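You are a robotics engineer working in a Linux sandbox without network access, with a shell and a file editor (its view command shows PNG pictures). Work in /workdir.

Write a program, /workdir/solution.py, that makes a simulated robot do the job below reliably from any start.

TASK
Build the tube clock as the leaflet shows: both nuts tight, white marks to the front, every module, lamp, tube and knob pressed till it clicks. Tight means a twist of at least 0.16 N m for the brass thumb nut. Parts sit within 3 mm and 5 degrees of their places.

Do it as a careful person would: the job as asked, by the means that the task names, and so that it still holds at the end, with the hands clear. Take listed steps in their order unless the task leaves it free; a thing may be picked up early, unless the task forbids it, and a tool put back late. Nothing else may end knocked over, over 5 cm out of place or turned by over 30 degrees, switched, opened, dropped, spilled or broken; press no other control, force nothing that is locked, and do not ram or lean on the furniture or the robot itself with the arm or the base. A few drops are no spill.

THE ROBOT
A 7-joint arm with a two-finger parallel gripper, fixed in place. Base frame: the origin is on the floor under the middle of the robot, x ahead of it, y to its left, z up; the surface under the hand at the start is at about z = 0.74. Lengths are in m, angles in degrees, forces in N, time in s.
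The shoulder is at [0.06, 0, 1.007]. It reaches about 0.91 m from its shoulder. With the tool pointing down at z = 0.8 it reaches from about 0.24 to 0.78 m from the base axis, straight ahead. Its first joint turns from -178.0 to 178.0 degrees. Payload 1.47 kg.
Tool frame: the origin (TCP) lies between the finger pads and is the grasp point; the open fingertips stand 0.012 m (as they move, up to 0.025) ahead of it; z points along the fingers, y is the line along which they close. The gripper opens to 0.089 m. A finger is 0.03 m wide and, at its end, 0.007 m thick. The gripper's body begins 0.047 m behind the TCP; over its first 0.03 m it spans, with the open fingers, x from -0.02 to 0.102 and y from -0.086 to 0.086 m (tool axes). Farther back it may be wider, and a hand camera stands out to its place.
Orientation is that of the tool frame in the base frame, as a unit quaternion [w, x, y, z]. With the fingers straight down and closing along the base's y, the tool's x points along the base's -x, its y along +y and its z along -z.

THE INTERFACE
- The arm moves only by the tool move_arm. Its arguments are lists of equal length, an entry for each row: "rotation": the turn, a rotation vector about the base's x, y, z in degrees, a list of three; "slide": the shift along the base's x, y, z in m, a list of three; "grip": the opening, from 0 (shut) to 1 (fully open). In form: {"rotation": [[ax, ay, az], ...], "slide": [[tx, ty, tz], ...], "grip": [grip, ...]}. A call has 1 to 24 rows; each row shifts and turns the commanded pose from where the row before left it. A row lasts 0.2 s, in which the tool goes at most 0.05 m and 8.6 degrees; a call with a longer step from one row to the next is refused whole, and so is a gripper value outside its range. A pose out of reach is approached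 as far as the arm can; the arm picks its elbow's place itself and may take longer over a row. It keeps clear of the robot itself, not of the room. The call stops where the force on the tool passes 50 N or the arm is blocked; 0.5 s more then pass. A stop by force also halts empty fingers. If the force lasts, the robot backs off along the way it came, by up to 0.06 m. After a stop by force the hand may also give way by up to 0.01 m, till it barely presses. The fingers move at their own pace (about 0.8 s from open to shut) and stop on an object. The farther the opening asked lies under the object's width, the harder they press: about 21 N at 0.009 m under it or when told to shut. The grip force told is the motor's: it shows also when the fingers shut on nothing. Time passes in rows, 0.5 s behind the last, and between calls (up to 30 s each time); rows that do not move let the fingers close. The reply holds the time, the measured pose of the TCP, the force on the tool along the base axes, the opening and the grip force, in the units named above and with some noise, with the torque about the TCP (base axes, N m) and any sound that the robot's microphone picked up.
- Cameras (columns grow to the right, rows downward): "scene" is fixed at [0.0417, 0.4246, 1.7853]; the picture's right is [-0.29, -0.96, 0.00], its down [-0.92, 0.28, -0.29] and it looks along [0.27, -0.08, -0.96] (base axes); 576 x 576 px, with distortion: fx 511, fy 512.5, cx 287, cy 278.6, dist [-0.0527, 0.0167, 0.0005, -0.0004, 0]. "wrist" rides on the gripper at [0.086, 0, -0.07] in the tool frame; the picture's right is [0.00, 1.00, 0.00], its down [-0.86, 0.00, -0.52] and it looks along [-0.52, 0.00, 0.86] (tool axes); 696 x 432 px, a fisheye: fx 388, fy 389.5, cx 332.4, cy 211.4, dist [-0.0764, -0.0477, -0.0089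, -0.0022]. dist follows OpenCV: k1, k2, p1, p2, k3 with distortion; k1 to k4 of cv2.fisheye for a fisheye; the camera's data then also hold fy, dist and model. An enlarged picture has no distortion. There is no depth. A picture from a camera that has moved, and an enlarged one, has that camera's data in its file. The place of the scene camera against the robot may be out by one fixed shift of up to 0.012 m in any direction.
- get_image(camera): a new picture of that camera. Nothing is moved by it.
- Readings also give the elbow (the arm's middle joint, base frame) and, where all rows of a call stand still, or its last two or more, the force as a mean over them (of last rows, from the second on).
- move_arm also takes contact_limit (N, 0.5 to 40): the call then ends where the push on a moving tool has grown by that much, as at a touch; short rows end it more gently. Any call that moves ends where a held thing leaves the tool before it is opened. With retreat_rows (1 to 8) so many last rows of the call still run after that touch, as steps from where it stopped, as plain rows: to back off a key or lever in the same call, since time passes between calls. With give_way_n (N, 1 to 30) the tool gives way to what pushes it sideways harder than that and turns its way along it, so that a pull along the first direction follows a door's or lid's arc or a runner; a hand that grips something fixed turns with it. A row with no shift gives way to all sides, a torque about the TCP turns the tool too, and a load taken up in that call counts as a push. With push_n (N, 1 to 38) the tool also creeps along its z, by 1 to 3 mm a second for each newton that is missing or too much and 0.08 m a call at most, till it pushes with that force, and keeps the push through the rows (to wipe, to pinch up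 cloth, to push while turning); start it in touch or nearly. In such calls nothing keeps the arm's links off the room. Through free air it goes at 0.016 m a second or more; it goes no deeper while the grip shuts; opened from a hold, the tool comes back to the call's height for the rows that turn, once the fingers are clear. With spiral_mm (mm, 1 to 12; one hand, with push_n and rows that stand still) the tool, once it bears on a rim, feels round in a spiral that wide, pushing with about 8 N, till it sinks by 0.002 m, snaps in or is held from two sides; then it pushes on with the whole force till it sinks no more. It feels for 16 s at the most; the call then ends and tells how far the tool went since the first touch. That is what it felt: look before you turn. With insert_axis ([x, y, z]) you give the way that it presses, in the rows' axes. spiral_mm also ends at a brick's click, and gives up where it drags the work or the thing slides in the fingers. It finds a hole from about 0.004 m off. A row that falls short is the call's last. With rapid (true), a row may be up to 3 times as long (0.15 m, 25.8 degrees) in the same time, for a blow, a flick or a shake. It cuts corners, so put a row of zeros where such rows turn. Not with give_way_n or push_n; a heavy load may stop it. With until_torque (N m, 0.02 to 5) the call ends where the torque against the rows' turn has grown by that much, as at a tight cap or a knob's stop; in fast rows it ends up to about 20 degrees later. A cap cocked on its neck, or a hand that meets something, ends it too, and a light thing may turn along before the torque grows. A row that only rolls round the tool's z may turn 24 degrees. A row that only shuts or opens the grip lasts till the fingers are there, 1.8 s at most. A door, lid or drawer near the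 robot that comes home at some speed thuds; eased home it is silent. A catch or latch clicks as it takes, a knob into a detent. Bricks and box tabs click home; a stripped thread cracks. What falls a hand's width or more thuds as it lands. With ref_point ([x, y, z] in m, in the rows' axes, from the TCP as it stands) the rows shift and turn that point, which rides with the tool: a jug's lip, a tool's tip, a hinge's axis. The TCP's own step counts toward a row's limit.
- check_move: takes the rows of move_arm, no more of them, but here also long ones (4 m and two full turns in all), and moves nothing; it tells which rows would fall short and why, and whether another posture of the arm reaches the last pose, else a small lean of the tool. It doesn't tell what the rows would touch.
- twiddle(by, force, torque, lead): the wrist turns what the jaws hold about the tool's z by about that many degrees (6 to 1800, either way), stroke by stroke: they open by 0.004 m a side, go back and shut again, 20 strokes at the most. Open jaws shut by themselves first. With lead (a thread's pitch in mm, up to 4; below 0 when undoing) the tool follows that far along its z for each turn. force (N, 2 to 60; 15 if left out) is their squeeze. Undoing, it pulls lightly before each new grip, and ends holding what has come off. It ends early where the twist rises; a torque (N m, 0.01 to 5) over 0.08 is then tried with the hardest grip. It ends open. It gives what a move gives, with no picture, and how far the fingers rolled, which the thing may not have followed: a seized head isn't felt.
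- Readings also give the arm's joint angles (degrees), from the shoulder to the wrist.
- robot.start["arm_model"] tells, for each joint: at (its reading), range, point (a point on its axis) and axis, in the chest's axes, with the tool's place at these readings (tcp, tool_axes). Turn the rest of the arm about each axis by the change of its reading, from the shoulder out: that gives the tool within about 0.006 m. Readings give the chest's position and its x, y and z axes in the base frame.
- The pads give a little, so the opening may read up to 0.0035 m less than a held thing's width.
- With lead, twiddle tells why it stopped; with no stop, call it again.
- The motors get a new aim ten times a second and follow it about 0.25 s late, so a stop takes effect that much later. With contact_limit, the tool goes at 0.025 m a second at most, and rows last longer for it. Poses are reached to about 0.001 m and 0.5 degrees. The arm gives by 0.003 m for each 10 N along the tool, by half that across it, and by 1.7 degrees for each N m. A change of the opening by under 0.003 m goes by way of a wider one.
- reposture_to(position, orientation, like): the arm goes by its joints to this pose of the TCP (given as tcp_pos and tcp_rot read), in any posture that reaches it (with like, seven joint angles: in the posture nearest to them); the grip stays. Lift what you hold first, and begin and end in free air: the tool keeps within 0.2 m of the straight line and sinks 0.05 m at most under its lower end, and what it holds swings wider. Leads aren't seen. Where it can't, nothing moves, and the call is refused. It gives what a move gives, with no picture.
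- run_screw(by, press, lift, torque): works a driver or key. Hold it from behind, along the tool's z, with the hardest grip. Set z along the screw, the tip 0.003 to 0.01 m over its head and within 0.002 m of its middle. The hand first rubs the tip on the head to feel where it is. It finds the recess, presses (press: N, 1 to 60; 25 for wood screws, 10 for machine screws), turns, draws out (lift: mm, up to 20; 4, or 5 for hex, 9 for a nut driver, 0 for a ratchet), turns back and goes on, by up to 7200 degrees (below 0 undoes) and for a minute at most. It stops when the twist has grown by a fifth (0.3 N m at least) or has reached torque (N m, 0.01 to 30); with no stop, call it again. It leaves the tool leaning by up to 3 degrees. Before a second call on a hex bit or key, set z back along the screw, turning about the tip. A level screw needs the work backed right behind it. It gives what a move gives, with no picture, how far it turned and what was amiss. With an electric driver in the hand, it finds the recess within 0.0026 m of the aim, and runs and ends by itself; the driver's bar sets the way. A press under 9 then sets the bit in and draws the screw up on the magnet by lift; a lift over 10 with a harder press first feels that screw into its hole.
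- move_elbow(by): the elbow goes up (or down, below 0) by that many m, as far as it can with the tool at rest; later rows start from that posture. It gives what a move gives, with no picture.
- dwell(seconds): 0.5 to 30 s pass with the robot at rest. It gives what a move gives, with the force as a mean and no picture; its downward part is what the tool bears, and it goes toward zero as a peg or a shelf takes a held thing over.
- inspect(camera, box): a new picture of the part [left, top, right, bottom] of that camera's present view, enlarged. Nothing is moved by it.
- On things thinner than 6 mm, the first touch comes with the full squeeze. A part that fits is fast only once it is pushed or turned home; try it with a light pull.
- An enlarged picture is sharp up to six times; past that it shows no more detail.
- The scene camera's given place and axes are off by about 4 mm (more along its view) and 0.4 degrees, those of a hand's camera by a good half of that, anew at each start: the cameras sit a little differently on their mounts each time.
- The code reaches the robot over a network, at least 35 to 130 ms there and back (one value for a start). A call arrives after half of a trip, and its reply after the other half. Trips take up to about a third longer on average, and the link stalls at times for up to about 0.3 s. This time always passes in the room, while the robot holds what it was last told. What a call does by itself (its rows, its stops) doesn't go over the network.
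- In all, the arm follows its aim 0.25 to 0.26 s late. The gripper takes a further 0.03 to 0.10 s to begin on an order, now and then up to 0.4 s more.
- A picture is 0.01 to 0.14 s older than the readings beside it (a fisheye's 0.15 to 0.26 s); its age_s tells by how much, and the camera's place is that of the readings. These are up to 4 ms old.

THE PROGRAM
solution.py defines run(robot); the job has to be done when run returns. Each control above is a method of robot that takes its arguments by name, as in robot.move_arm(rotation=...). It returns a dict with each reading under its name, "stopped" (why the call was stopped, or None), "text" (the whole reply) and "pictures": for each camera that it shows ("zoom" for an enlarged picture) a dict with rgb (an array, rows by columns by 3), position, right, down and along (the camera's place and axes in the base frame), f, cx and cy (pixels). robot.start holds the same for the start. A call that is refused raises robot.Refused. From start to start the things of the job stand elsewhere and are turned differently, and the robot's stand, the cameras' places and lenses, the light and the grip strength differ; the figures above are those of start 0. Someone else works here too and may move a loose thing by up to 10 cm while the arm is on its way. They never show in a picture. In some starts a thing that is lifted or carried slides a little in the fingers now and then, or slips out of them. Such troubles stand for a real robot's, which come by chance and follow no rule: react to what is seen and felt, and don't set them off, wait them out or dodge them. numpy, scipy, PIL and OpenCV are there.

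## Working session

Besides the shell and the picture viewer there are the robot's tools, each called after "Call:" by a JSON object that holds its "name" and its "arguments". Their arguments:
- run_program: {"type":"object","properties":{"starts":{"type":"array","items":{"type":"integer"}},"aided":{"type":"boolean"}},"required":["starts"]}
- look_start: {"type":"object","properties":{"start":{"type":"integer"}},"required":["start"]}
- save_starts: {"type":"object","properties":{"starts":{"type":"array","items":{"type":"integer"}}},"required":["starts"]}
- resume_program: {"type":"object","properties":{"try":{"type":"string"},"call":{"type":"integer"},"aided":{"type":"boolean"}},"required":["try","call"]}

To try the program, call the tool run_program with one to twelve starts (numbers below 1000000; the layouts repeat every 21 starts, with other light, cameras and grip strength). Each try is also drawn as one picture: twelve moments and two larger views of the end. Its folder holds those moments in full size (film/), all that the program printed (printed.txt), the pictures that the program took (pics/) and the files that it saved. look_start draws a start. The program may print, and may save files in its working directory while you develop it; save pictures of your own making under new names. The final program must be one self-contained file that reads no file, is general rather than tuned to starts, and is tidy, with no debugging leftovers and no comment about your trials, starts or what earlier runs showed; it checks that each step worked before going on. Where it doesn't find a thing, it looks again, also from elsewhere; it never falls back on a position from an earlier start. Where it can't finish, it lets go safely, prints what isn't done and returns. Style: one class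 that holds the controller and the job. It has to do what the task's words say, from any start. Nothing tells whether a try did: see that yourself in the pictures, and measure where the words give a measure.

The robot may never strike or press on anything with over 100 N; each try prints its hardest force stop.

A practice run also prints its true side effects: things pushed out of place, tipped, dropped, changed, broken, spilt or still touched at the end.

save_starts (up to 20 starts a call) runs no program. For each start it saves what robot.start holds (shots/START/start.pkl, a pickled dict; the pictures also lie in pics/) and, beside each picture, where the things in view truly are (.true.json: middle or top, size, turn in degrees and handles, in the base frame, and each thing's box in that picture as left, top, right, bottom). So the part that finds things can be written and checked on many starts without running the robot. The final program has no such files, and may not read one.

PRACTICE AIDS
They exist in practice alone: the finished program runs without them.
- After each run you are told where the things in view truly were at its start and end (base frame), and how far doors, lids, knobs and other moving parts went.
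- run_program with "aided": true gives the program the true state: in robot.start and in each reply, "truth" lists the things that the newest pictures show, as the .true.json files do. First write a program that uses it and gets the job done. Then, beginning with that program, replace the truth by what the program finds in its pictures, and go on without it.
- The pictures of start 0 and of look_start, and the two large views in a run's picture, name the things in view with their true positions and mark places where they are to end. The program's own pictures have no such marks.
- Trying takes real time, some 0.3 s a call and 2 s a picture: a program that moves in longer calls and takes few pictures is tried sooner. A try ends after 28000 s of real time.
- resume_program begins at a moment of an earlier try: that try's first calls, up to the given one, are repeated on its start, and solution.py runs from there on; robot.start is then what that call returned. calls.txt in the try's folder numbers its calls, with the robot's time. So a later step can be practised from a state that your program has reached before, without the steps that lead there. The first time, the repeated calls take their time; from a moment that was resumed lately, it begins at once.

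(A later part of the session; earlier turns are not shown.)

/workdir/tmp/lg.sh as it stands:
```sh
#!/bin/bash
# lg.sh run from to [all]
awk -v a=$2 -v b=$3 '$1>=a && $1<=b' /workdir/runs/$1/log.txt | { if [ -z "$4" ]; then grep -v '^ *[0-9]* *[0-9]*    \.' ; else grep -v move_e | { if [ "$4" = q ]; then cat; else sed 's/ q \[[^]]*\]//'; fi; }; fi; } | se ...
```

```bash
cd /workdir; grep -n "stopped" runs/021_start4/log.txt | grep -v -e "changed by" -e "it sank" -e "torque" | cut -c1-260; echo; grep -B6 -A3 -E "the force on the tool (passed|was|reached|exceed)|50 N" runs/021_start4/log.txt | cut -c1-220; echo; grep -E "until_torque" runs/021_start0/log.txt | sed 's/ q \[[^]]*\]//' | cut -c1-220
```

```text
111:  82   211    . move_a 1  [-253.4  108.3   42.9] lean 30 F [ 0.4 -0.4  0.4] Mz -0.02 w 20.2 q [75 67 -9 47 42 58 97] stopped in row 1: the force on the tool passed its limit at  {'stops so': '1, the hardest at 50 N'} 

  77   193  SEEN red module [-255.3  108.2   16.4] tilt 0 yaw 0 sup 0.76 mark 0.00 views 1
  77   193  PLAN 9.2s cost 4.50 w 20 gap 6.5 tip [-11.5   0.   16.2] lean 30 -> 30 cam 0 -> 0 to red module [-72.7  60.   37.4] tilt 0 yaw 0
  78   207    . move_a 12  [-253.3  108.    70.3] lean 30 F [-0.4  0.3  0.8] Mz -0.02 w 33.7 q [ 75  65 -10  47  42  60  98]   
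  79   207   look [-255.3  108.2   16.4] 74 TRUE red power modu [-255.3  108.3   16.2] tilt 0 yaw -0
  80   208    . move_a 1  [-253.6  108.6   62.2] lean 30 F [0.3 0.4 0.1] Mz -0.01 w 33.7 q [ 75  66 -10  47  42  60  98]   
  81   210    . move_a 4 {'contact_limit': 4} [-253.8  108.3   42.8] lean 30 F [ 0.4 -0.5  1.1] Mz 0.00 w 33.7 q [75 67 -9 47 42 58 97]   
  82   211    . move_a 1  [-253.4  108.3   42.9] lean 30 F [ 0.4 -0.4  0.4] Mz -0.02 w 20.2 q [75 67 -9 47 42 58 97] stopped in row 1: the force on the tool passed its limit at  {'stops so': '1, the hardest at 50 N'} 
  82   211  PICKED red module [-255.3  108.1   16.4] tilt 0 yaw 0
  83   212    . move_a 5 {'contact_limit': 15} [-254.   108.5   59.1] lean 30 F [-0.8 -0.9  0.4] Mz 0.00 w 20.2 q [75 66 -9 47 42 59 98]  {'stops so': '1, the hardest at 50 N'} part [-255.8  108.5   21.2]
  84   215    . move_a 11  [-71.7  59.2  80.3] lean 30 F [-0.2 -0.6  0.1] Mz 0.01 w 20.2 q [ 67  38 -12  91  47  54  74]  {'stops so': '1, the hardest at 50 N'} part [-73.5  59.3  42.4]
  85   215   look [-73.5  59.3  53.8] 84 TRUE red power modu [-72.2  59.4  54.2] tilt 0 yaw -0
  85   215  HOLD red module [-73.5  59.3  53.8] tilt 0 yaw 0 by [0. 0. 0.] [ 0. -0.  0.] grip 28.2
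  86   217    . move_a 1  [-71.7  59.6  76.3] lean 30 F [ 0.5 -0.1 -0.3] Mz -0.01 w 20.2 q [ 67  38 -11  91  47  54  74]  {'stops so': '1, the hardest at 50 N'} part [-73.5  59.7  38.4]
  87   218    . move_a 4 {'contact_limit': 3} [-72.1  59.9  69.7] lean 30 F [ 0.5  0.5 -1.2] Mz -0.01 w 20.2 q [ 67  39 -11  91  47  53  74] stopped in row 4: the force on the tool changed by as much a {'stops so': '1, t
  88   220    . move_a 8 {'push_n': 5} [-71.9  59.9  69.5] lean 30 F [ 0.5 -0.5  4.5] Mz 0.02 w 20.2 q [ 67  39 -11  91  47  53  73]  {'stops so': '1, the hardest at 50 N'} part [-73.9  60.   31.6]
  89   226    . move_a 3 {'push_n': 8, 'spiral_mm': 3.0} [-71.4  59.8  63.9] lean 30 F [0.1 0.7 0.4] Mz -0.01 w 20.2 q [ 67  39 -10  91  47  52  73] stopped in row 3: it sank and bears again, or is held from t {'the tool
  90   227    . move_a 1  [-71.3  59.7  63.7] lean 30 F [0.1 0.1 0.4] Mz 0.00 w 32.7 q [ 67  39 -10  91  47  52  73]  {'stops so': '1, the hardest at 50 N'} 
  91   229    . move_a 5  [-71.4  59.4  91.6] lean 30 F [ 0.1 -0.4  0. ] Mz 0.03 w 32.7 q [ 67  37 -11  91  46  54  75]  {'stops so': '1, the hardest at 50 N'} 
  91   229 ATTEMPT blue module [ 0. 60. 26.] real 358
  91   229  EXAMINE blue module [-345.2  108.2   13.8] tilt 0 yaw 90
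  92   233    . move_a 17  [-287.4   60.1  137.9] lean 33 F [ 0.6 -0.8 -0.3] Mz 0.01 w 88.4 q [ 94  41 -14  87  18  21  65]  {'stops so': '1, the hardest at 50 N'} 
  93   233   look [-345.2  108.2   13.8] 74 TRUE blue timer mod [-344.3  108.4   14.2] tilt 0 yaw 90
  93   233  SEEN blue module [-345.3  108.2   13.8] tilt 0 yaw 90 sup 0.91 mark 0.00 views 1
  93   233  PLAN 11.6s cost 5.51 w 23 gap 6.5 tip [ 5.7 10.  16.7] lean 30 -> 30 cam 150 -> 60 to blue module [ 0.  60.  34.8] tilt 0 yaw 0
  94   251    . move_a 21  [-344.3  107.5   71.3] lean 30 F [-0.  -0.4 -0.4] Mz 0.01 w 36.1 q [ 75  69  14  45   1  40 -29]  {'stops so': '1, the hardest at 50 N'} 
  95   251   look [-345.3  108.2   13.8] 74 TRUE blue timer mod [-344.3  108.4   14.2] tilt 0 yaw 90
  96   252    . move_a 1  [-344.5  107.7   61.7] lean 30 F [ 0.2  1.1 -0.2] Mz 0.02 w 36.1 q [ 75  70  14  45   1  39 -29]  {'stops so': '1, the hardest at 50 N'} 
  97   253    . move_a 4 {'contact_limit': 4} [-344.3  107.6   43.3] lean 30 F [-0.1 -0.3 -1. ] Mz -0.01 w 36.1 q [ 75  72  14  44   1  38 -29]  {'stops so': '1, the hardest at 50 N'} 
  98   255    . move_a 1  [-344.5  107.9   43.7] lean 30 F [ 0.2 -0.4  0.5] Mz -0.02 w 22.8 q [ 75  72  14  44   1  38 -29]  {'stops so': '1, the hardest at 50 N'} 
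  98   255  PICKED blue module [-345.3  108.3   13.8] tilt 0 yaw 90
  99   256    . move_a 5 {'contact_limit': 15} [-344.5  107.9   59.4] lean 30 F [-0.7 -0.1 -0.1] Mz 0.01 w 22.8 q [ 75  70  14  44   1  39 -29]  {'stops so': '1, the hardest at 50 N'} part [-345.3  108.3   20.7]
 100   262    . move_a 23  [-1.2 60.1 81.1] lean 30 F [ 0.2 -0.9  0.7] Mz 0.00 w 22.8 q [ 99  34 -38 112 -11  23  64]  {'stops so': '1, the hardest at 50 N'} part [-0.7 60.8 42.4]
 101   262   look [-0.7 60.9 51.2] 84 TRUE blue timer mod [-0.7 60.1 52.2] tilt 1 yaw 1
 101   262  HOLD blue module [-0.7 60.9 51.2] tilt 0 yaw 0 by [-0.3 -0.1  0.2] [ 0.3 -0.1  0.2] grip 27.8
 102   263    . move_a 1  [-0.7 60.6 77.3] lean 30 F [ 1.1 -0.6 -0.4] Mz 0.03 w 22.8 q [101  35 -39 111  -9  23  64]  {'stops so': '1, the hardest at 50 N'} part [-0.2 61.3 38.8]
 103   264    . move_a 4 {'contact_limit': 3} [-1.  59.8 70.3] lean 30 F [-0.7  0.1 -1.9] Mz 0.00 w 22.8 q [100  36 -39 112  -9  22  64] stopped in row 4: the force on the tool changed by as much a {'stops so': '1, the h
 104   267    . move_a 8 {'push_n': 5} [-0.9 59.9 70. ] lean 30 F [ 0.1 -2.9  4.7] Mz 0.04 w 22.8 q [100  36 -39 111  -9  22  64]  {'stops so': '1, the hardest at 50 N'} part [-0.5 60.6 31.5]
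 105   270    . move_a 3 {'push_n': 8, 'spiral_mm': 3.0} [-0.7 59.8 64.7] lean 30 F [ 1.2 -2.5 -0.6] Mz 0.01 w 22.8 q [100  36 -38 112  -9  21  64] stopped in row 3: it sank and bears again, or is held from t {'the tool'
 106   271    . move_a 1  [-0.7 60.  64.8] lean 30 F [0.6 0.1 0.2] Mz -0.01 w 35.4 q [100  36 -38 112  -9  21  64]  {'stops so': '1, the hardest at 50 N'} 
 107   273    . move_a 5  [-0.7 59.3 92.8] lean 30 F [ 0.1  0.3 -0.8] Mz 0.00 w 35.4 q [101  33 -40 112 -10  24  64]  {'stops so': '1, the hardest at 50 N'} 
 107   273 ATTEMPT yellow module [72.9 60.  26. ] real 411
 107   273  EXAMINE yellow module [254.8 108.   15.7] tilt 0 yaw -0
 108   278    . move_a 23  [279.2  74.3 154.5] lean 9 F [-0.6  0.2 -0.5] Mz 0.00 w 88.8 q [ 65  35 -43  89  35  62 111]  {'stops so': '1, the hardest at 50 N'} 
 109   278   look [254.8 108.   15.7] 74 TRUE yellow receive [255.3 107.9  15.2] tilt 0 yaw -0
 109   278  SEEN yellow module [254.6 108.   15.6] tilt 0 yaw -0 sup 0.85 mark 0.00 views 1
 109   278  PLAN 7.4s cost 1.18 w 16 gap 6.5 tip [ 0.  0. 10.] lean 0 -> 0 cam 180 -> 180 to yellow module [72.9 60.  36.6] tilt 0 yaw 0
 110   288    . move_e 0 {'by': 0.3} [279.   75.5 154.6] lean 9 F [ 0.6 -0.1 -0.2] Mz 0.03 w 88.8 q [ 45  29 -16  90  18  57 121]  {'out of r': 'row 1', 'stops so': '1, the hardest at 50 N'} 
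 111   294    . move_a 24  [260.9 100.3 116.7] lean 2 F [-0.1 -0.7 -1.1] Mz 0.01 w 29.3 q [ 26  38  13  80  -8  60 -33]  {'stops so': '1, the hardest at 50 N'} 
 112   297    . move_a 12  [253.4 108.1  67.9] lean 0 F [0.6 0.6 0.3] Mz -0.03 w 29.3 q [ 21  46  23  77 -19  60 -88]  {'stops so': '1, the hardest at 50 N'} 
 113   297   look [254.6 108.   15.6] 74 TRUE yellow receive [255.3 107.9  15.2] tilt 0 yaw -0
 114   298    . move_a 1  [254.1 108.8  58.4] lean 0 F [ 1.2  0.4 -0.5] Mz -0.02 w 29.3 q [ 21  47  23  78 -19  59 -88]  {'stops so': '1, the hardest at 50 N'} 
 115   299    . move_a 4 {'contact_limit': 4} [254.4 108.6  39. ] lean 0 F [0.1 0.3 0.8] Mz -0.01 w 29.3 q [ 21  49  22  78 -20  57 -88]  {'stops so': '1, the hardest at 50 N'} 
 116   301    . move_a 1  [254.4 108.8  39.4] lean 0 F [0.4 0.2 0. ] Mz 0.00 w 16.0 q [ 21  49  22  78 -20  57 -88]  {'stops so': '1, the hardest at 50 N'} 
 116   301  PICKED yellow module [254.8 107.8  15.7] tilt 0 yaw 0
 117   302    . move_a 5 {'contact_limit': 15} [254.4 108.1  56.6] lean 0 F [-0.1  0.3  0.7] Mz 0.00 w 16.0 q [ 21  47  23  78 -19  59 -88]  {'stops so': '1, the hardest at 50 N'} part [254.8 108.1  22.3]
 118   305    . move_a 11  [71.5 60.2 78.3] lean 0 F [0.1 0.3 0.1] Mz -0.02 w 16.0 q [ 32  37  27  93 -19  55 -70]  {'stops so': '1, the hardest at 50 N'} part [71.8 60.3 44. ]
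 119   305   look [71.8 60.3 54.6] 84 TRUE yellow receive [72.8 60.  54.2] tilt 1 yaw -0
 119   305  HOLD yellow module [71.8 60.3 54.6] tilt 0 yaw -0 by [0.2 0.  0. ] [ 0.1 -0.1  0. ] grip 27.8
 120   306    . move_a 1  [71.6 59.8 72.8] lean 0 F [-0.6 -0.7 -0.5] Mz -0.02 w 16.0 q [ 32  37  27  93 -19  54 -69]  {'stops so': '1, the hardest at 50 N'} part [72.2 59.9 38.6]
 121   308    . move_a 4 {'contact_limit': 3} [71.7 60.4 65.3] lean 0 F [-0.6  0.4 -1.4] Mz -0.01 w 16.0 q [ 32  38  26  94 -20  53 -69] stopped in row 4: the force on the tool changed by as much a {'stops so': '1, the h
 122   310    . move_a 8 {'push_n': 5} [71.7 60.3 64.9] lean 0 F [-1.7 -3.   4.5] Mz -0.01 w 16.0 q [ 32  38  26  94 -20  53 -69]  {'stops so': '1, the hardest at 50 N'} part [72.2 60.4 30.7]
 123   313    . move_a 3 {'push_n': 8, 'spiral_mm': 3.0} [71.6 59.9 61.2] lean 0 F [-1.1  0.9  0. ] Mz 0.00 w 16.0 q [ 32  38  26  94 -20  52 -69] stopped in row 3: it sank and bears again, or is held from t {'the tool':
 124   314    . move_a 1  [71.6 59.9 61.3] lean 0 F [-0.2 -0.4 -0.5] Mz -0.02 w 28.9 q [ 32  38  26  94 -20  52 -69]  {'stops so': '1, the hardest at 50 N'} 
 125   316    . move_a 5  [71.7 60.2 89.8] lean 0 F [-1.3  0.  -0.4] Mz 0.05 w 28.9 q [ 32  36  27  93 -19  56 -70]  {'stops so': '1, the hardest at 50 N'} 
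 125   316 ATTEMPT spacer [-152.    0.   24.] real 458
 125   316  EXAMINE spacer [-48.2 136.2   7. ] tilt 0 yaw -27
 126   321    . move_a 24  [  1.7 108.7 130. ] lean 7 F [-0.1  0.7  0.1] Mz 0.03 w 88.7 q [57 39  0 77  6 60 89]  {'stops so': '1, the hardest at 50 N'} 
 127   324    . move_a 8  [-14.3 119.  140. ] lean 9 F [0.5 0.5 0.4] Mz 0.03 w 88.7 q [ 62  41  -6  72  12  62 125]  {'stops so': '1, the hardest at 50 N'} 
 128   324   look [-48.2 136.2   7. ] 44 TRUE brass spacer [-48.  135.8   7.2] tilt 0 yaw -3
 128   324  SEEN spacer [-48.2 135.9   7. ] tilt 0 yaw -27 sup 0.87 mark 0.00 views 1
 128   324  PLAN 2.2s cost 1.43 w 14 gap 6.5 tip [ 5.2 -3.   3.5] lean 0 -> 0 cam 123 -> 165 to spacer [-152.    0.   31.] tilt 0 yaw 15
 129   332    . move_a 24  [-44.2 132.3  57.2] lean 0 F [0.1 0.1 0.4] Mz 0.01 w 27.1 q [ 54  59  17  54 -16  68  -9]  {'stops so': '1, the hardest at 50 N'} 
 130   333    . move_a 2  [-44.1 131.9  56.8] lean 0 F [ 0.6 -0.1  0.1] Mz -0.02 w 27.1 q [ 54  59  17  54 -16  68  -9]  {'stops so': '1, the hardest at 50 N'} 
 131   333   look [-48.2 135.9   7. ] 44 TRUE brass spacer [-48.  135.8   7.2] tilt 0 yaw -3
 132   334    . move_a 1  [-43.6 131.4  46.4] lean 0 F [-0.2 -0.9  0.1] Mz -0.01 w 27.1 q [ 54  60  17  55 -16  67  -9]  {'stops so': '1, the hardest at 50 N'} 
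 133   336    . move_a 4 {'contact_limit': 4} [-44.9 131.4  28. ] lean 0 F [-0.4 -0.8  0.5] Mz 0.00 w 27.1 q [ 54  61  16  56 -16  65  -8]  {'stops so': '1, the hardest at 50 N'} 
 134   337    . move_a 1  [-44.9 131.3  27.9] lean 0 F [-0.4  0.3 -0.5] Mz 0.05 w 14.0 q [ 54  61  16  56 -16  65  -8]  {'stops so': '1, the hardest at 50 N'} 
 134   337  PICKED spacer [-48.1 135.9   7. ] tilt 0 yaw -28
 135   339    . move_a 5 {'contact_limit': 15} [-44.5 131.5  44.4] lean 0 F [ 0.2 -0.5 -0.9] Mz 0.00 w 14.0 q [ 54  60  17  55 -16  67  -9]  {'stops so': '1, the hardest at 50 N'} part [-47.5 136.3  16.5]
 136   342    . move_a 12  [-146.1   -2.4   85.1] lean 0 F [-0.  -0.4  0. ] Mz -0.03 w 14.0 q [ 53  39  28  88 -20  58 -33]  {'stops so': '1, the hardest at 50 N'} part [-151.5   -1.    57.2]
 137   342   look [-151.5   -1.    64.2] 54 TRUE brass spacer [-151.4   -1.3   64.2] tilt 0 yaw 40
 137   342  HOLD spacer [-151.5   -1.    64.2] tilt 0 yaw 15 by [ 0.1 -0.   0.1] [-0.   0.4 -0. ] grip 27.4
 138   343    . move_a 1  [-146.7   -1.3   80.9] lean 0 F [-0.4  0.3 -0.3] Mz 0.01 w 14.0 q [ 54  40  28  88 -21  58 -32]  {'stops so': '1, the hardest at 50 N'} part [-151.8    0.2   53.1]
 139   346    . move_a 8 {'contact_limit': 3} [-146.7   -1.6   52.1] lean 0 F [ 0.1 -0.2  0.6] Mz 0.04 w 14.0 q [ 54  42  27  89 -22  54 -32] stopped in row 8: the force on the tool changed by as much a {'stops so': '1, 
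 140   347    . move_a 1  [-146.    -1.1   52. ] lean 0 F [-0.4  1.   0.9] Mz -0.02 w 26.8 q [ 54  42  27  89 -22  54 -32]  {'stops so': '1, the hardest at 50 N'} 
 141   349    . move_a 5  [-146.3   -1.1   80.3] lean 0 F [ 0.6 -0.2  0.4] Mz 0.00 w 26.8 q [ 54  40  28  88 -21  58 -32]  {'stops so': '1, the hardest at 50 N'} 
 142   349   look [-152.    0.   31.] 44 TRUE brass spacer [-152.1   -0.6   31.2] tilt 0 yaw 40
 142   349  SITS True
 142   349 ATTEMPT spacer [152.   0.  24.] real 487
 142   349  EXAMINE spacer [-118.1  119.3    7. ] tilt 0 yaw -50
 143   355    . move_a 24  [-92.1  91.5 132.5] lean 8 F [-0.1 -0.3 -0.3] Mz -0.01 w 88.9 q [ 65  41   0  74   6  60 106]  {'stops so': '1, the hardest at 50 N'} 
 144   357    . move_a 6  [-83.4 106.2 139.8] lean 9 F [-0.8 -0.2 -0.7] Mz 0.01 w 88.9 q [ 66  43  -4  69  10  62 126]  {'stops so': '1, the hardest at 50 N'} 
 145   357   look [-118.1  119.3    7. ] 44 TRUE brass spacer [-117.4  118.8    7.2] tilt 0 yaw -100
 145   357  SEEN spacer [-118.1  118.9    7. ] tilt 0 yaw -50 sup 0.87 mark 0.00 views 1
 145   357  PLAN 0.5s cost 1.91 w 14 gap 6.5 tip [-0.3  0.1  4.8] lean 7 -> 8 cam 115 -> 135 to spacer [152.   0.  31.] tilt 0 yaw -30
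 146   364    . move_a 24  [-116.2  116.1   57.9] lean 8 F [-0.6  0.1 -0.7] Mz 0.03 w 26.9 q [ 58  54  17  67 -17  54   6]  {'stops so': '1, the hardest at 50 N'} 
 147   364   look [-118.1  118.9    7. ] 44 TRUE brass spacer [-117.4  118.8    7.2] tilt 0 yaw -100
 148   365    . move_a 1  [-116.7  116.2   47. ] lean 8 F [-0.5 -0.1  0.2] Mz -0.02 w 26.9 q [ 58  54  17  67 -17  53   6]  {'stops so': '1, the hardest at 50 N'} 
 149   366    . move_a 4 {'contact_limit': 4} [-117.   115.9   28.9] lean 8 F [ 0.1 -0.  -0.5] Mz -0.01 w 26.9 q [ 58  56  16  67 -17  51   7]  {'stops so': '1, the hardest at 50 N'} 
 150   367    . move_a 1  [-117.1  117.1   29.3] lean 8 F [-0.1  0.5  0.2] Mz 0.01 w 13.1 q [ 58  56  16  67 -17  52   7]  {'stops so': '1, the hardest at 50 N'} 
 150   367  PICKED spacer [-118.3  119.1    6.6] tilt 0 yaw -50
 151   369    . move_a 5 {'contact_limit': 15} [-117.   116.2   45.2] lean 8 F [-0.8  0.5 -0.2] Mz 0.03 w 13.1 q [ 58  55  17  67 -17  53   6]  {'stops so': '1, the hardest at 50 N'} part [-117.7  118.3   15.5]
 152   372    . move_a 13  [154.1  -1.8  87.4] lean 8 F [-0.1 -0.5 -0.4] Mz 0.00 w 13.1 q [ 20  20  26 118  -5  39 -43]  {'stops so': '1, the hardest at 50 N'} part [152.5  -0.1  57.7]
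 153   372   look [152.5  -0.1  64.7] 54 TRUE brass spacer [152.7  -0.2  65.2] tilt 0 yaw -80
 153   372  HOLD spacer [152.5  -0.1  64.7] tilt 0 yaw -30 by [ 0. -0. -0.] [-0. -0.  0.] grip 27.8
< truncated lines 108-416 >
...11  59 -54]  {'stops so': '1, the hardest at 50 N'} part [-315.8   19.7   20.6]
 400   877    . move_a 18  [ 79.7  -1.7 108.1] lean 15 F [-0.1  0.7 -1.2] Mz -0.02 w 25.1 q [ 32  16  19 119  11  37 -64]  {'stops so': '1, the hardest at 50 N'} part [77.2 -0.2 51.7]
 401   877   look [77.  -0.1 89.1] 115 TRUE digit tube [77.7 -0.1 89.2] tilt 1 yaw -0
 401   877  HOLD tube [77.  -0.1 89.1] tilt 0 yaw 0 by [ 0.4 -0.3 -0. ] [ 0.  -0.3  0. ] grip 28.5
 402   878    . move_a 1  [ 79.8  -1.7 104.6] lean 15 F [ 0.6 -0.  -0.3] Mz 0.00 w 25.1 q [ 32  16  20 120  12  36 -64]  {'stops so': '1, the hardest at 50 N'} part [77.5 -0.1 48.2]
 403   880    . move_a 6 {'contact_limit': 3} [80.3 -1.3 90.5] lean 15 F [ 0.4 -0.2  0. ] Mz 0.00 w 25.1 q [ 32  18  19 120  11  34 -64] stopped in row 6: the force on the tool changed by as much a {'stops so': '1, the h
 404   882    . move_a 8 {'push_n': 5} [80.6 -1.3 84.5] lean 15 F [ 0.1 -2.1  5.4] Mz -0.02 w 25.1 q [ 32  19  20 120  11  33 -64]  {'heard': 'snap', 'stops so': '1, the hardest at 50 N'} part [78.2  0.4 28.1]
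 405   884    . move_a 1  [80.5 -1.4 84.5] lean 15 F [ 0.2 -0.1 -0.3] Mz 0.00 w 39.0 q [ 32  19  20 120  11  33 -64]  {'stops so': '1, the hardest at 50 N'} 
 406   886    . move_a 8  [ 80.3  -1.6 133.4] lean 15 F [ 0.4 -0.1  0.4] Mz -0.01 w 39.0 q [ 31  14  20 118  12  40 -64]  {'stops so': '1, the hardest at 50 N'} 
 406   886 ATTEMPT tube [114.    0.   27.5] real 1173
 406   886  EXAMINE tube [-380.2   18.3   41. ] tilt 0 yaw -5
 407   892    . move_a 24  [-298.6   17.3  167.6] lean 24 F [-0.6 -0.1 -0.2] Mz 0.01 w 88.7 q [ 76  43   6  69  18  55 117]  {'stops so': '1, the hardest at 50 N'} 
 408   892    . move_a 2  [-298.6   17.3  167.8] lean 24 F [ 0.2 -0.2 -0.5] Mz 0.01 w 88.7 q [ 76  43   6  69  18  55 116]  {'stops so': '1, the hardest at 50 N'} 
 409   892   look [-380.2   18.3   41. ] 105 TRUE digit tube [-379.8   17.9   41.2] tilt 0 yaw -50
 410   898    . move_a 24  [-345.7  -28.3  168.6] lean 18 F [-0.8 -0.6 -0.5] Mz -0.02 w 88.7 q [ 75  42  24  74 -23  51  -8]  {'stops so': '1, the hardest at 50 N'} 
 411   903    . move_a 19  [-379.8  -62.6  168.1] lean 24 F [ 0.8 -0.1  0.7] Mz -0.05 w 88.7 q [  80   47   32   67  -49   65 -104]  {'stops so': '1, the hardest at 50 N'} 
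 412   903   look [-380.4   18.4   41. ] 105 TRUE digit tube [-379.8   17.9   41.2] tilt 0 yaw -50
 413   907    . move_a 13  [-406.9  -65.2  164.5] lean 30 F [-0.3 -0.7  0.4] Mz -0.02 w 88.7 q [ 92  52  21  57 -48  67 -46]  {'stops so': '1, the hardest at 50 N'} 
 414   907   look [-380.2   18.5   41.1] 105 TRUE digit tube [-379.8   17.9   41.2] tilt 0 yaw -50
 414   907  SEEN tube [-380.2   18.6   41.1] tilt 0 yaw -50 sup 0.73 mark 1.13 views 3
 414   907  PLAN 0.6s cost 1.77 w 25 gap 6.5 tip [-5.7  1.5 33.4] lean 23 -> 23 cam 115 -> 165 to tube [114.   0.  65.] tilt 0 yaw 0
 415   915    . move_a 20  [-378.    15.   111.7] lean 22 F [-0.6 -0.4  1. ] Mz 0.00 w 38.8 q [ 83  55  15  60 -27  48  34]  {'stops so': '1, the hardest at 50 N'} 
 416   915   look [-380.2   18.6   41.1] 105 TRUE digit tube [-379.8   17.9   41.2] tilt 0 yaw -50
 417   916    . move_a 1  [-377.    14.8  101.7] lean 22 F [-0.1 -0.8  0.2] Mz 0.05 w 38.8 q [ 83  56  15  60 -27  46  35]  {'stops so': '1, the hardest at 50 N'} 
 418   918    . move_a 9 {'contact_limit': 4} [-377.7   14.4   60.1] lean 22 F [-0.1 -0.5 -0.1] Mz 0.01 w 38.8 q [ 83  59  14  61 -28  42  36]  {'stops so': '1, the hardest at 50 N'} 
 419   920    . move_a 1  [-377.5   14.3   59.9] lean 22 F [ 0.5 -0.5  1. ] Mz -0.02 w 24.4 q [ 83  59  14  61 -28  42  36]  {'stops so': '1, the hardest at 50 N'} 
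 419   920  PICKED tube [-380.3   18.5   41.1] tilt 0 yaw -50
 420   921    . move_a 5 {'contact_limit': 15} [-377.9   14.1   76. ] lean 22 F [ 0.8 -0.5  0.1] Mz 0.04 w 24.4 q [ 83  58  14  61 -28  44  36]  {'stops so': '1, the hardest at 50 N'} part [-380.2   18.6   19.8]
 421   926    . move_a 21  [120.6  -1.8 108.4] lean 22 F [-0.5 -1.1 -0.2] Mz -0.05 w 24.4 q [  7  21  38 117  14  42 -88]  {'stops so': '1, the hardest at 50 N'} part [115.5  -0.6  52.2]
 422   926   look [115.7  -0.5  89.6] 115 TRUE digit tube [116.6  -0.9  90.2] tilt 0 yaw -0
 422   926  HOLD tube [115.7  -0.5  89.6] tilt 0 yaw -0 by [ 0. -0.  0.] [ 0.  0. -0.] grip 27.9
 423   928    . move_a 1  [119.1  -1.  104.6] lean 23 F [ 0.2 -0.5  0. ] Mz -0.03 w 24.4 q [  8  22  38 117  14  41 -88]  {'stops so': '1, the hardest at 50 N'} part [114.    0.3  48.4]
 424   930    . move_a 6 {'contact_limit': 3} [119.   -1.1  90.6] lean 22 F [ 0.4 -0.  -0.3] Mz 0.00 w 24.4 q [  8  23  37 118  13  39 -88] stopped in row 6: the force on the tool changed by as much a {'stops so': '1, th
 425   932    . move_a 8 {'push_n': 5} [118.9  -1.1  84.2] lean 22 F [-0.4 -2.   5.4] Mz -0.01 w 24.4 q [  8  24  37 118  13  38 -88]  {'heard': 'snap', 'stops so': '1, the hardest at 50 N'} part [113.9   0.2  28. ]
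 426   933    . move_a 1  [118.9  -1.1  84.2] lean 22 F [-0.1  0.8  0.7] Mz -0.02 w 37.8 q [  8  24  37 118  13  38 -88]  {'stops so': '1, the hardest at 50 N'} 
 427   935    . move_a 8  [119.2  -1.1 132.5] lean 22 F [0.4 0.2 0.6] Mz 0.00 w 37.8 q [  6  19  39 116  15  45 -87]  {'stops so': '1, the hardest at 50 N'} 
 427   935 ATTEMPT knob [-138.   60.   36.] real 1221
 427   935  EXAMINE knob [337.  117.3   8.7] tilt 0 yaw 154
 428   941    . move_a 24  [293.5  61.4 147.4] lean 12 F [-0.1 -0.4  0.7] Mz -0.04 w 88.4 q [26 27  4 93 11 56 69]  {'stops so': '1, the hardest at 50 N'} 
 429   944    . move_a 11  [356.   84.2 141.6] lean 9 F [ 0.1 -0.3  0.3] Mz 0.02 w 88.4 q [ 32  34  -8  83  14  57 123]  {'stops so': '1, the hardest at 50 N'} 
 430   944   look [337.  117.3   8.7] 52 TRUE brass spacer [152.7  -0.2  31.2] tilt 0 yaw -80
 430   944  SEEN knob [336.8 117.1   8.6] tilt 0 yaw 154 sup 0.65 mark 0.00 views 1
 430   944  PLAN 1.9s cost 1.03 w 22 gap 6.5 tip [0.  0.  2.8] lean 0 -> 0 cam 79 -> 120 to knob [-138.    60.    44.6] tilt 0 yaw -165
 431   952    . move_a 24  [337.5 115.8  54.1] lean 0 F [-0.6 -0.4  0.1] Mz 0.00 w 35.4 q [ 22  52  14  68 -12  62   1]  {'stops so': '1, the hardest at 50 N'} 
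 432   952   look [336.8 117.1   8.6] 52 TRUE brass spacer [152.7  -0.2  31.2] tilt 0 yaw -80
 433   954    . move_a 1  [337.5 116.8  45. ] lean 0 F [0.1 0.4 1. ] Mz 0.00 w 35.4 q [ 22  53  13  67 -12  61   3]  {'stops so': '1, the hardest at 50 N'} 
 434   955    . move_a 4 {'contact_limit': 4} [337.5 116.1  26.9] lean 0 F [ 0.1 -0.3 -0.9] Mz 0.02 w 35.4 q [ 22  54  13  68 -12  60   3]  {'stops so': '1, the hardest at 50 N'} 
 435   956    . move_a 1  [337.5 116.   26.9] lean 0 F [0.1 0.2 0.2] Mz 0.01 w 21.9 q [ 22  54  13  69 -12  59   3]  {'stops so': '1, the hardest at 50 N'} 
 435   956  PICKED knob [336.8 116.9   8.7] tilt 0 yaw 153
 436   958    . move_a 5 {'contact_limit': 15} [338.  116.5  42.7] lean 0 F [-0.1  0.2  0.5] Mz 0.00 w 21.9 q [ 22  53  13  68 -12  60   3]  {'stops so': '1, the hardest at 50 N'} part [338.1 117.3  15.9]
 437   962    . move_a 17  [-136.9   59.    82.7] lean 0 F [0.4 0.3 0.2] Mz 0.01 w 21.9 q [ 56  49  25  70 -21  65   7]  {'stops so': '1, the hardest at 50 N'} part [-137.3   59.7   55.9]
 438   962   look [-137.3   59.7   64.5] 62 TRUE brass thumb nu [-152.1   -0.6   50.2] tilt 0 yaw -66
 438   962  HOLD knob [-137.3   59.7   64.5] tilt 0 yaw -165 by [ 0.7 -1.2 -0.3] [-0.  -0.1  0. ] grip 28.1
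 439   964    . move_a 1  [-137.5   60.6   77.6] lean 0 F [0.1 1.3 0.6] Mz 0.04 w 21.9 q [ 56  50  25  70 -21  64   7]  {'stops so': '1, the hardest at 50 N'} part [-137.1   60.1   50.4]
 440   965    . move_a 5 {'contact_limit': 3} [-137.4   60.1   71.6] lean 0 F [ 0.2 -0.8  0.7] Mz -0.01 w 21.9 q [ 56  50  24  70 -21  64   7] stopped in row 4: the force on the tool changed by as much a {'stops so': '1,
 441   967    . move_a 8 {'push_n': 5} [-137.8   60.    71.2] lean 0 F [ 1.1 -3.   4. ] Mz 0.00 w 21.9 q [ 56  50  24  70 -21  64   7]  {'stops so': '1, the hardest at 50 N'} part [-137.5   59.5   44. ]
 442   972    . move_a 3 {'push_n': 8, 'spiral_mm': 3.0} [-137.6   59.5   62.4] lean 2 F [-0.  -0.6  2.2] Mz 0.03 w 21.8 q [ 56  49  24  74 -22  59   8] stopped in row 3: it sank and bears again, or is held from t {'the 
 443   973    . move_a 1  [-137.7   59.5   62.4] lean 2 F [ 0.4 -0.4  0.4] Mz -0.01 w 34.8 q [ 56  49  24  74 -22  59   8]  {'stops so': '1, the hardest at 50 N'} 
 444   974    . move_a 5  [-137.9   59.9   89.7] lean 2 F [0.1 0.4 0. ] Mz -0.03 w 34.8 q [ 56  47  25  73 -21  62   7]  {'stops so': '1, the hardest at 50 N'} 
 444   974 ATTEMPT knob [138.  60.  36.] real 1268
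 444   974  EXAMINE knob [393.  100.2   8.7] tilt 0 yaw 113
 445   980    . move_a 24  [340.9  65.3 140.9] lean 8 F [ 0.1  0.2 -0.7] Mz 0.01 w 88.9 q [ 32  30  -6  90  11  55 107]  {'stops so': '1, the hardest at 50 N'} 
 446   982    . move_a 6  [408.6  66.  142.2] lean 9 F [-0.6 -0.4 -0.1] Mz -0.01 w 88.9 q [ 29  35 -11  83  15  58 123]  {'stops so': '1, the hardest at 50 N'} 
 447   982   look [393.  100.2   8.7] 52 TRUE brass spacer [152.7  -0.2  31.2] tilt 0 yaw -80
 447   982  SEEN knob [392.7 100.1   8.6] tilt 0 yaw 113 sup 0.65 mark 0.00 views 1
 447   982  PLAN 0.3s cost 1.00 w 22 gap 6.5 tip [0.  0.  2.9] lean 0 -> 0 cam 68 -> 90 to knob [138.   60.   44.6] tilt 0 yaw 135
 448   988    . move_a 23  [392.2 100.1  56.4] lean 0 F [-0.2 -0.8  0.9] Mz 0.00 w 35.5 q [19 52 10 67 -9 62  6]  {'stops so': '1, the hardest at 50 N'} 
 449   988   look [392.7 100.1   8.6] 52 TRUE brass spacer [152.7  -0.2  31.2] tilt 0 yaw -80
 450   990    . move_a 1  [392.6 100.5  46.4] lean 0 F [0.4 0.8 0.2] Mz -0.02 w 35.5 q [ 19  52  10  67 -10  61   6]  {'stops so': '1, the hardest at 50 N'} 
 451   991    . move_a 4 {'contact_limit': 4} [392.5  99.9  28.2] lean 0 F [-0.4 -0.2  0. ] Mz -0.03 w 35.5 q [ 19  54  10  68 -10  59   6]  {'stops so': '1, the hardest at 50 N'} 
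 452   992    . move_a 1  [392.5  99.9  28.1] lean 0 F [ 0.4 -0.1  0.3] Mz 0.02 w 21.8 q [ 19  54  10  68 -10  59   6]  {'stops so': '1, the hardest at 50 N'} 
 452   992  PICKED knob [392.8 100.    8.7] tilt 0 yaw 114
 453   994    . move_a 5 {'contact_limit': 15} [392.3  99.8  44.3] lean 0 F [-0.  -0.6 -0.1] Mz 0.03 w 21.8 q [ 19  52  10  68 -10  61   6]  {'stops so': '1, the hardest at 50 N'} part [392.5 100.   16.2]
 454   997    . move_a 12  [136.9  60.7  82.2] lean 0 F [-0.4  0.8 -0.2] Mz 0.04 w 21.8 q [ 32  34  19  95 -13  54  10]  {'stops so': '1, the hardest at 50 N'} part [136.8  60.9  54.1]
 455   997   look [136.9  60.9  62.8] 62 TRUE brass thumb nu [152.    0.5  50.2] tilt 0 yaw -102
 455   997  HOLD knob [136.9  60.9  62.8] tilt 0 yaw 135 by [ 0. -0.  0.] [-0.  0.  0.] grip 26.8
 456   998    . move_a 1  [137.5  60.2  78.9] lean 0 F [-0.2  0.2 -0.2] Mz 0.01 w 21.8 q [ 32  34  18  95 -13  53  10]  {'stops so': '1, the hardest at 50 N'} part [137.5  60.4  50.8]
 457  1000    . move_a 5 {'contact_limit': 3} [137.5  60.3  72.5] lean 0 F [ 1.  -0.3  0.4] Mz -0.01 w 21.8 q [ 32  34  18  95 -13  52  10] stopped in row 4: the force on the tool changed by as much a {'stops so': '1, th
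 458  1002    . move_a 8 {'push_n': 5} [137.7  60.2  72.1] lean 0 F [ 2.1 -2.   5.3] Mz 0.01 w 21.8 q [ 32  34  18  95 -13  52  10]  {'stops so': '1, the hardest at 50 N'} part [137.8  60.5  44. ]
 459  1004    . move_a 3 {'push_n': 8, 'spiral_mm': 3.0} [138.1  59.7  63.8] lean 0 F [1.8 1.1 1.1] Mz 0.04 w 21.8 q [ 32  35  18  96 -14  51  11] stopped in row 3: it sank and bears again, or is held from t {'the tool':
 460  1005    . move_a 1  [138.1  59.5  63.7] lean 0 F [ 0.3 -0.1  0.6] Mz -0.01 w 35.8 q [ 32  35  18  96 -14  51  10]  {'stops so': '1, the hardest at 50 N'} 
 461  1007    . move_a 5  [137.5  59.   91.1] lean 0 F [-0.3 -0.4 -0.4] Mz 0.03 w 35.8 q [ 32  32  19  95 -12  54  10]  {'stops so': '1, the hardest at 50 N'} 
 462  1008    . move_a 4  [138.1  59.1 179.7] lean 0 F [-0.6  0.2 -1.4] Mz -0.03 w 35.8 q [ 32  27  20  89 -10  66   8]  {'stops so': '1, the hardest at 50 N'} 

 210   480    . move_a 10 {'until_torque': 0.1} [-151.6   -0.1   70.5] lean 0 F [1.6 0.9 2.7] Mz -0.02 w 23.6   part [-153.1   -0.4   42.1]
 214   487    . move_a 10 {'until_torque': 0.1} [-153.    -0.2   69.9] lean 0 F [-1.9 -0.9 -0.3] Mz 0.00 w 23.1   part [-154.7   -0.4   41.5]
 218   494    . move_a 10 {'until_torque': 0.1} [-152.2   -0.7   70.9] lean 0 F [-2.7  1.4  1. ] Mz 0.00 w 23.5   part [-154.    -0.8   42.5]
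 222   502    . move_a 10 {'until_torque': 0.1} [-152.5   -0.4   69.5] lean 0 F [-0.2 -3.3  1. ] Mz -0.01 w 23.6   part [-154.1   -0.6   41.1]
 226   510    . move_a 10 {'until_torque': 0.1} [-153.9   -0.6   69.5] lean 0 F [-2.3 -2.2  0.4] Mz 0.02 w 23.4   part [-155.6   -0.9   41.1]
 230   517    . move_a 10 {'until_torque': 0.1} [-153.    -0.2   69.2] lean 0 F [-2.3 -1.8 -0.1] Mz -0.05 w 23.7   part [-154.8   -0.4   40.8]
 234   524    . move_a 10 {'until_torque': 0.1} [-152.9   -0.5   70. ] lean 0 F [-2.  -2.1  0.7] Mz 0.03 w 23.9   part [-154.6   -0.8   41.6]
 238   532    . move_a 10 {'until_torque': 0.1} [-152.2   -0.7   70.2] lean 0 F [-1.4 -2.1  2.2] Mz 0.04 w 23.1   part [-153.9   -0.8   41.8]
 242   538    . move_a 10 {'until_torque': 0.1} [-152.    -0.5   69. ] lean 0 F [-0.3 -0.6 -1. ] Mz -0.02 w 23.3 stopped in row 4: the torque grew by the amount asked; the c  part [-150.5   -0.8   40.6]
 246   547    . move_a 24 {'until_torque': 0.2} [-152.    -0.5   71.5] lean 0 F [-0.1  0.1 -0.2] Mz -0.02 w 23.0 stopped in row 18: the torque grew by the amount asked; the   part [-150.2   -0.1   43.1]
 269   591    . move_a 10 {'until_torque': 0.1} [152.   -0.4  71.3] lean 0 F [-1.7 -5.5  3.2] Mz -0.02 w 23.5   part [150.    0.2  42.7]
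 273   599    . move_a 10 {'until_torque': 0.1} [151.6  -0.   69.4] lean 0 F [-0.9 -0.9  2.3] Mz -0.01 w 23.2   part [149.6   0.9  40.8]
 277   607    . move_a 10 {'until_torque': 0.1} [150.7   0.4  70. ] lean 0 F [-2.2 -0.8  0.9] Mz 0.00 w 23.4   part [148.6   1.3  41.5]
 281   615    . move_a 10 {'until_torque': 0.1} [150.7   0.5  69.3] lean 0 F [-3.3  0.9  0.8] Mz 0.05 w 23.6   part [148.6   1.5  40.8]
 285   622    . move_a 10 {'until_torque': 0.1} [151.4   0.3  69.5] lean 0 F [-0.9 -2.6  2.5] Mz 0.03 w 23.1   part [149.4   1.3  41. ]
 289   630    . move_a 10 {'until_torque': 0.1} [152.9  -0.4  70. ] lean 0 F [-1.  -2.1  2.6] Mz 0.02 w 23.9   part [150.8   0.5  41.5]
 293   638    . move_a 10 {'until_torque': 0.1} [151.6   0.5  69.4] lean 0 F [-0.9 -2.9  2.3] Mz 0.01 w 23.7   part [149.6   1.5  40.9]
 297   646    . move_a 10 {'until_torque': 0.1} [152.1  -0.1  69.3] lean 0 F [-2.3 -1.1  1.2] Mz -0.04 w 22.9   part [150.1   0.9  40.8]
 301   652    . move_a 10 {'until_torque': 0.1} [152.7  -0.1  70.7] lean 0 F [-1.1  0.6 -0.6] Mz -0.13 w 23.1 stopped in row 4: the torque grew by the amount asked; the c  part [154.1  -1.9  42.2]
 305   658    . move_a 24 {'until_torque': 0.2} [152.6   0.1  71.1] lean 0 F [ 0.1 -0.7 -1. ] Mz -0.04 w 23.1 stopped in row 4: the torque grew by the amount asked; the c  part [154.7   0.5  42.6]
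```

```bash
cd /workdir; tmp/lg.sh 021_start2 130 180 | cut -c1-170 | head -24; tmp/lg.sh 021_start2 0 60 | grep ADD
```

```text
 130 310 look [151.8 -2.7 63. ] 54 TRUE brass spacer [152.5 -3.3 63. ] tilt 2 yaw -29
 130 310 HOLD spacer [151.8 -2.7 63. ] tilt 0 yaw -180 by [ 0.2 -0.1 0.2] [-0. 0.2 0. ] grip 28.4
 135 317 look [152. 0. 31.] 44 TRUE brass spacer [151.8 0.2 31. ] tilt 0 yaw -29
 135 317 SITS True
 135 317 ATTEMPT fascia [ 0. 0. 38.] real 476
 135 317 EXAMINE fascia [ 1.9 -168.4 -0.9] tilt 22 yaw 1
 138 323 look [ 1.9 -168.4 -0.9] 392
 141 334 look [ 2.1 -168.5 -2. ] 392
 141 334 SEEN fascia [ 2.2 -168.6 -0.5] tilt 22 yaw -179 sup 0.74 mark 0.00 views 2
 141 334 PLAN 3.6s none
 141 334 PLAN 0.0s none
 141 334 RECOVER : the fascia can't be taken as it lies
 143 342 ATTEMPT fascia [ 0. 0. 38.] real 500
 143 342 EXAMINE fascia [ 2.2 -168.6 -0.5] tilt 22 yaw -179
 146 352 look [ 2.2 -168.6 -0.5] 392
 149 363 look [ 2.2 -168.2 -1.9] 392
 149 363 SEEN fascia [ 2.3 -168.3 -0.7] tilt 22 yaw -179 sup 0.75 mark 0.00 views 2
 149 363 PLAN 0.0s none
 149 363 PLAN 0.0s none
 149 363 RECOVER : the fascia can't be taken as it lies
 151 367 ATTEMPT fascia [ 0. 0. 38.] real 522
 151 367 EXAMINE fascia [ 2.3 -168.3 -0.7] tilt 22 yaw -179
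 154 377 look [ 2.3 -168.3 -0.7] 392
 157 388 look [ 2. -168. -2.] 392
 49 92 ADD red module [-255. 107.8 16.3] tilt 0 yaw -0 sup 0.58 mark 0.00
 49 92 ADD blue module [-345.1 107.9 13.7] tilt 0 yaw 90 sup 0.64 mark 0.00
 49 92 ADD yellow module [254.8 107.9 15.5] tilt 0 yaw 0 sup 0.65 mark 0.00
 49 92 ADD tube [-380. 17.9 40.8] tilt 0 yaw -5 sup 0.66 mark 0.02
 49 92 ADD tube [-315. 17.9 40.8] tilt 0 yaw 35 sup 0.62 mark 0.91
 49 92 ADD tube [-250. 17.7 40.9] tilt 0 yaw 0 sup 0.60 mark 0.74
 49 92 ADD tube [249.7 17.9 40.9] tilt 0 yaw 19 sup 0.63 mark 0.75
 49 92 ADD tube [314.7 18. 40.9] tilt 0 yaw -70 sup 0.63 mark 0.79
 49 92 ADD tube [379.7 18.1 41. ] tilt 0 yaw -1 sup 0.66 mark 0.73
 49 92 ADD lamp [-375.1 -57. 33.8] tilt 0 yaw 1 sup 0.69 mark 1.01
 49 92 ADD lamp [374.8 -56.5 34.2] tilt 0 yaw -1 sup 0.69 mark 0.73
 49 92 ADD fascia [ 1.9 -168.4 -0.9] tilt 22 yaw 1 sup 0.68 mark 0.00
 49 92 ADD nut [ 291.8 -111. 8. ] tilt 0 yaw 179 sup 0.68 mark 0.00
 49 92 ADD nut [ 240.8 -125.1 8. ] tilt 0 yaw -9 sup 0.65 mark 0.00
 49 92 ADD knob [379.8 108. 8.6] tilt 0 yaw 126 sup 0.49 mark 0.00
 49 92 ADD knob [324.7 108. 8.6] tilt 0 yaw 171 sup 0.52 mark 0.00
 49 92 ADD spacer [-202.9 73.6 7. ] tilt 0 yaw -77 sup 0.65 mark 0.00
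 49 92 ADD spacer [-64.1 164.7 7. ] tilt 0 yaw -105 sup 0.72 mark 0.00
```

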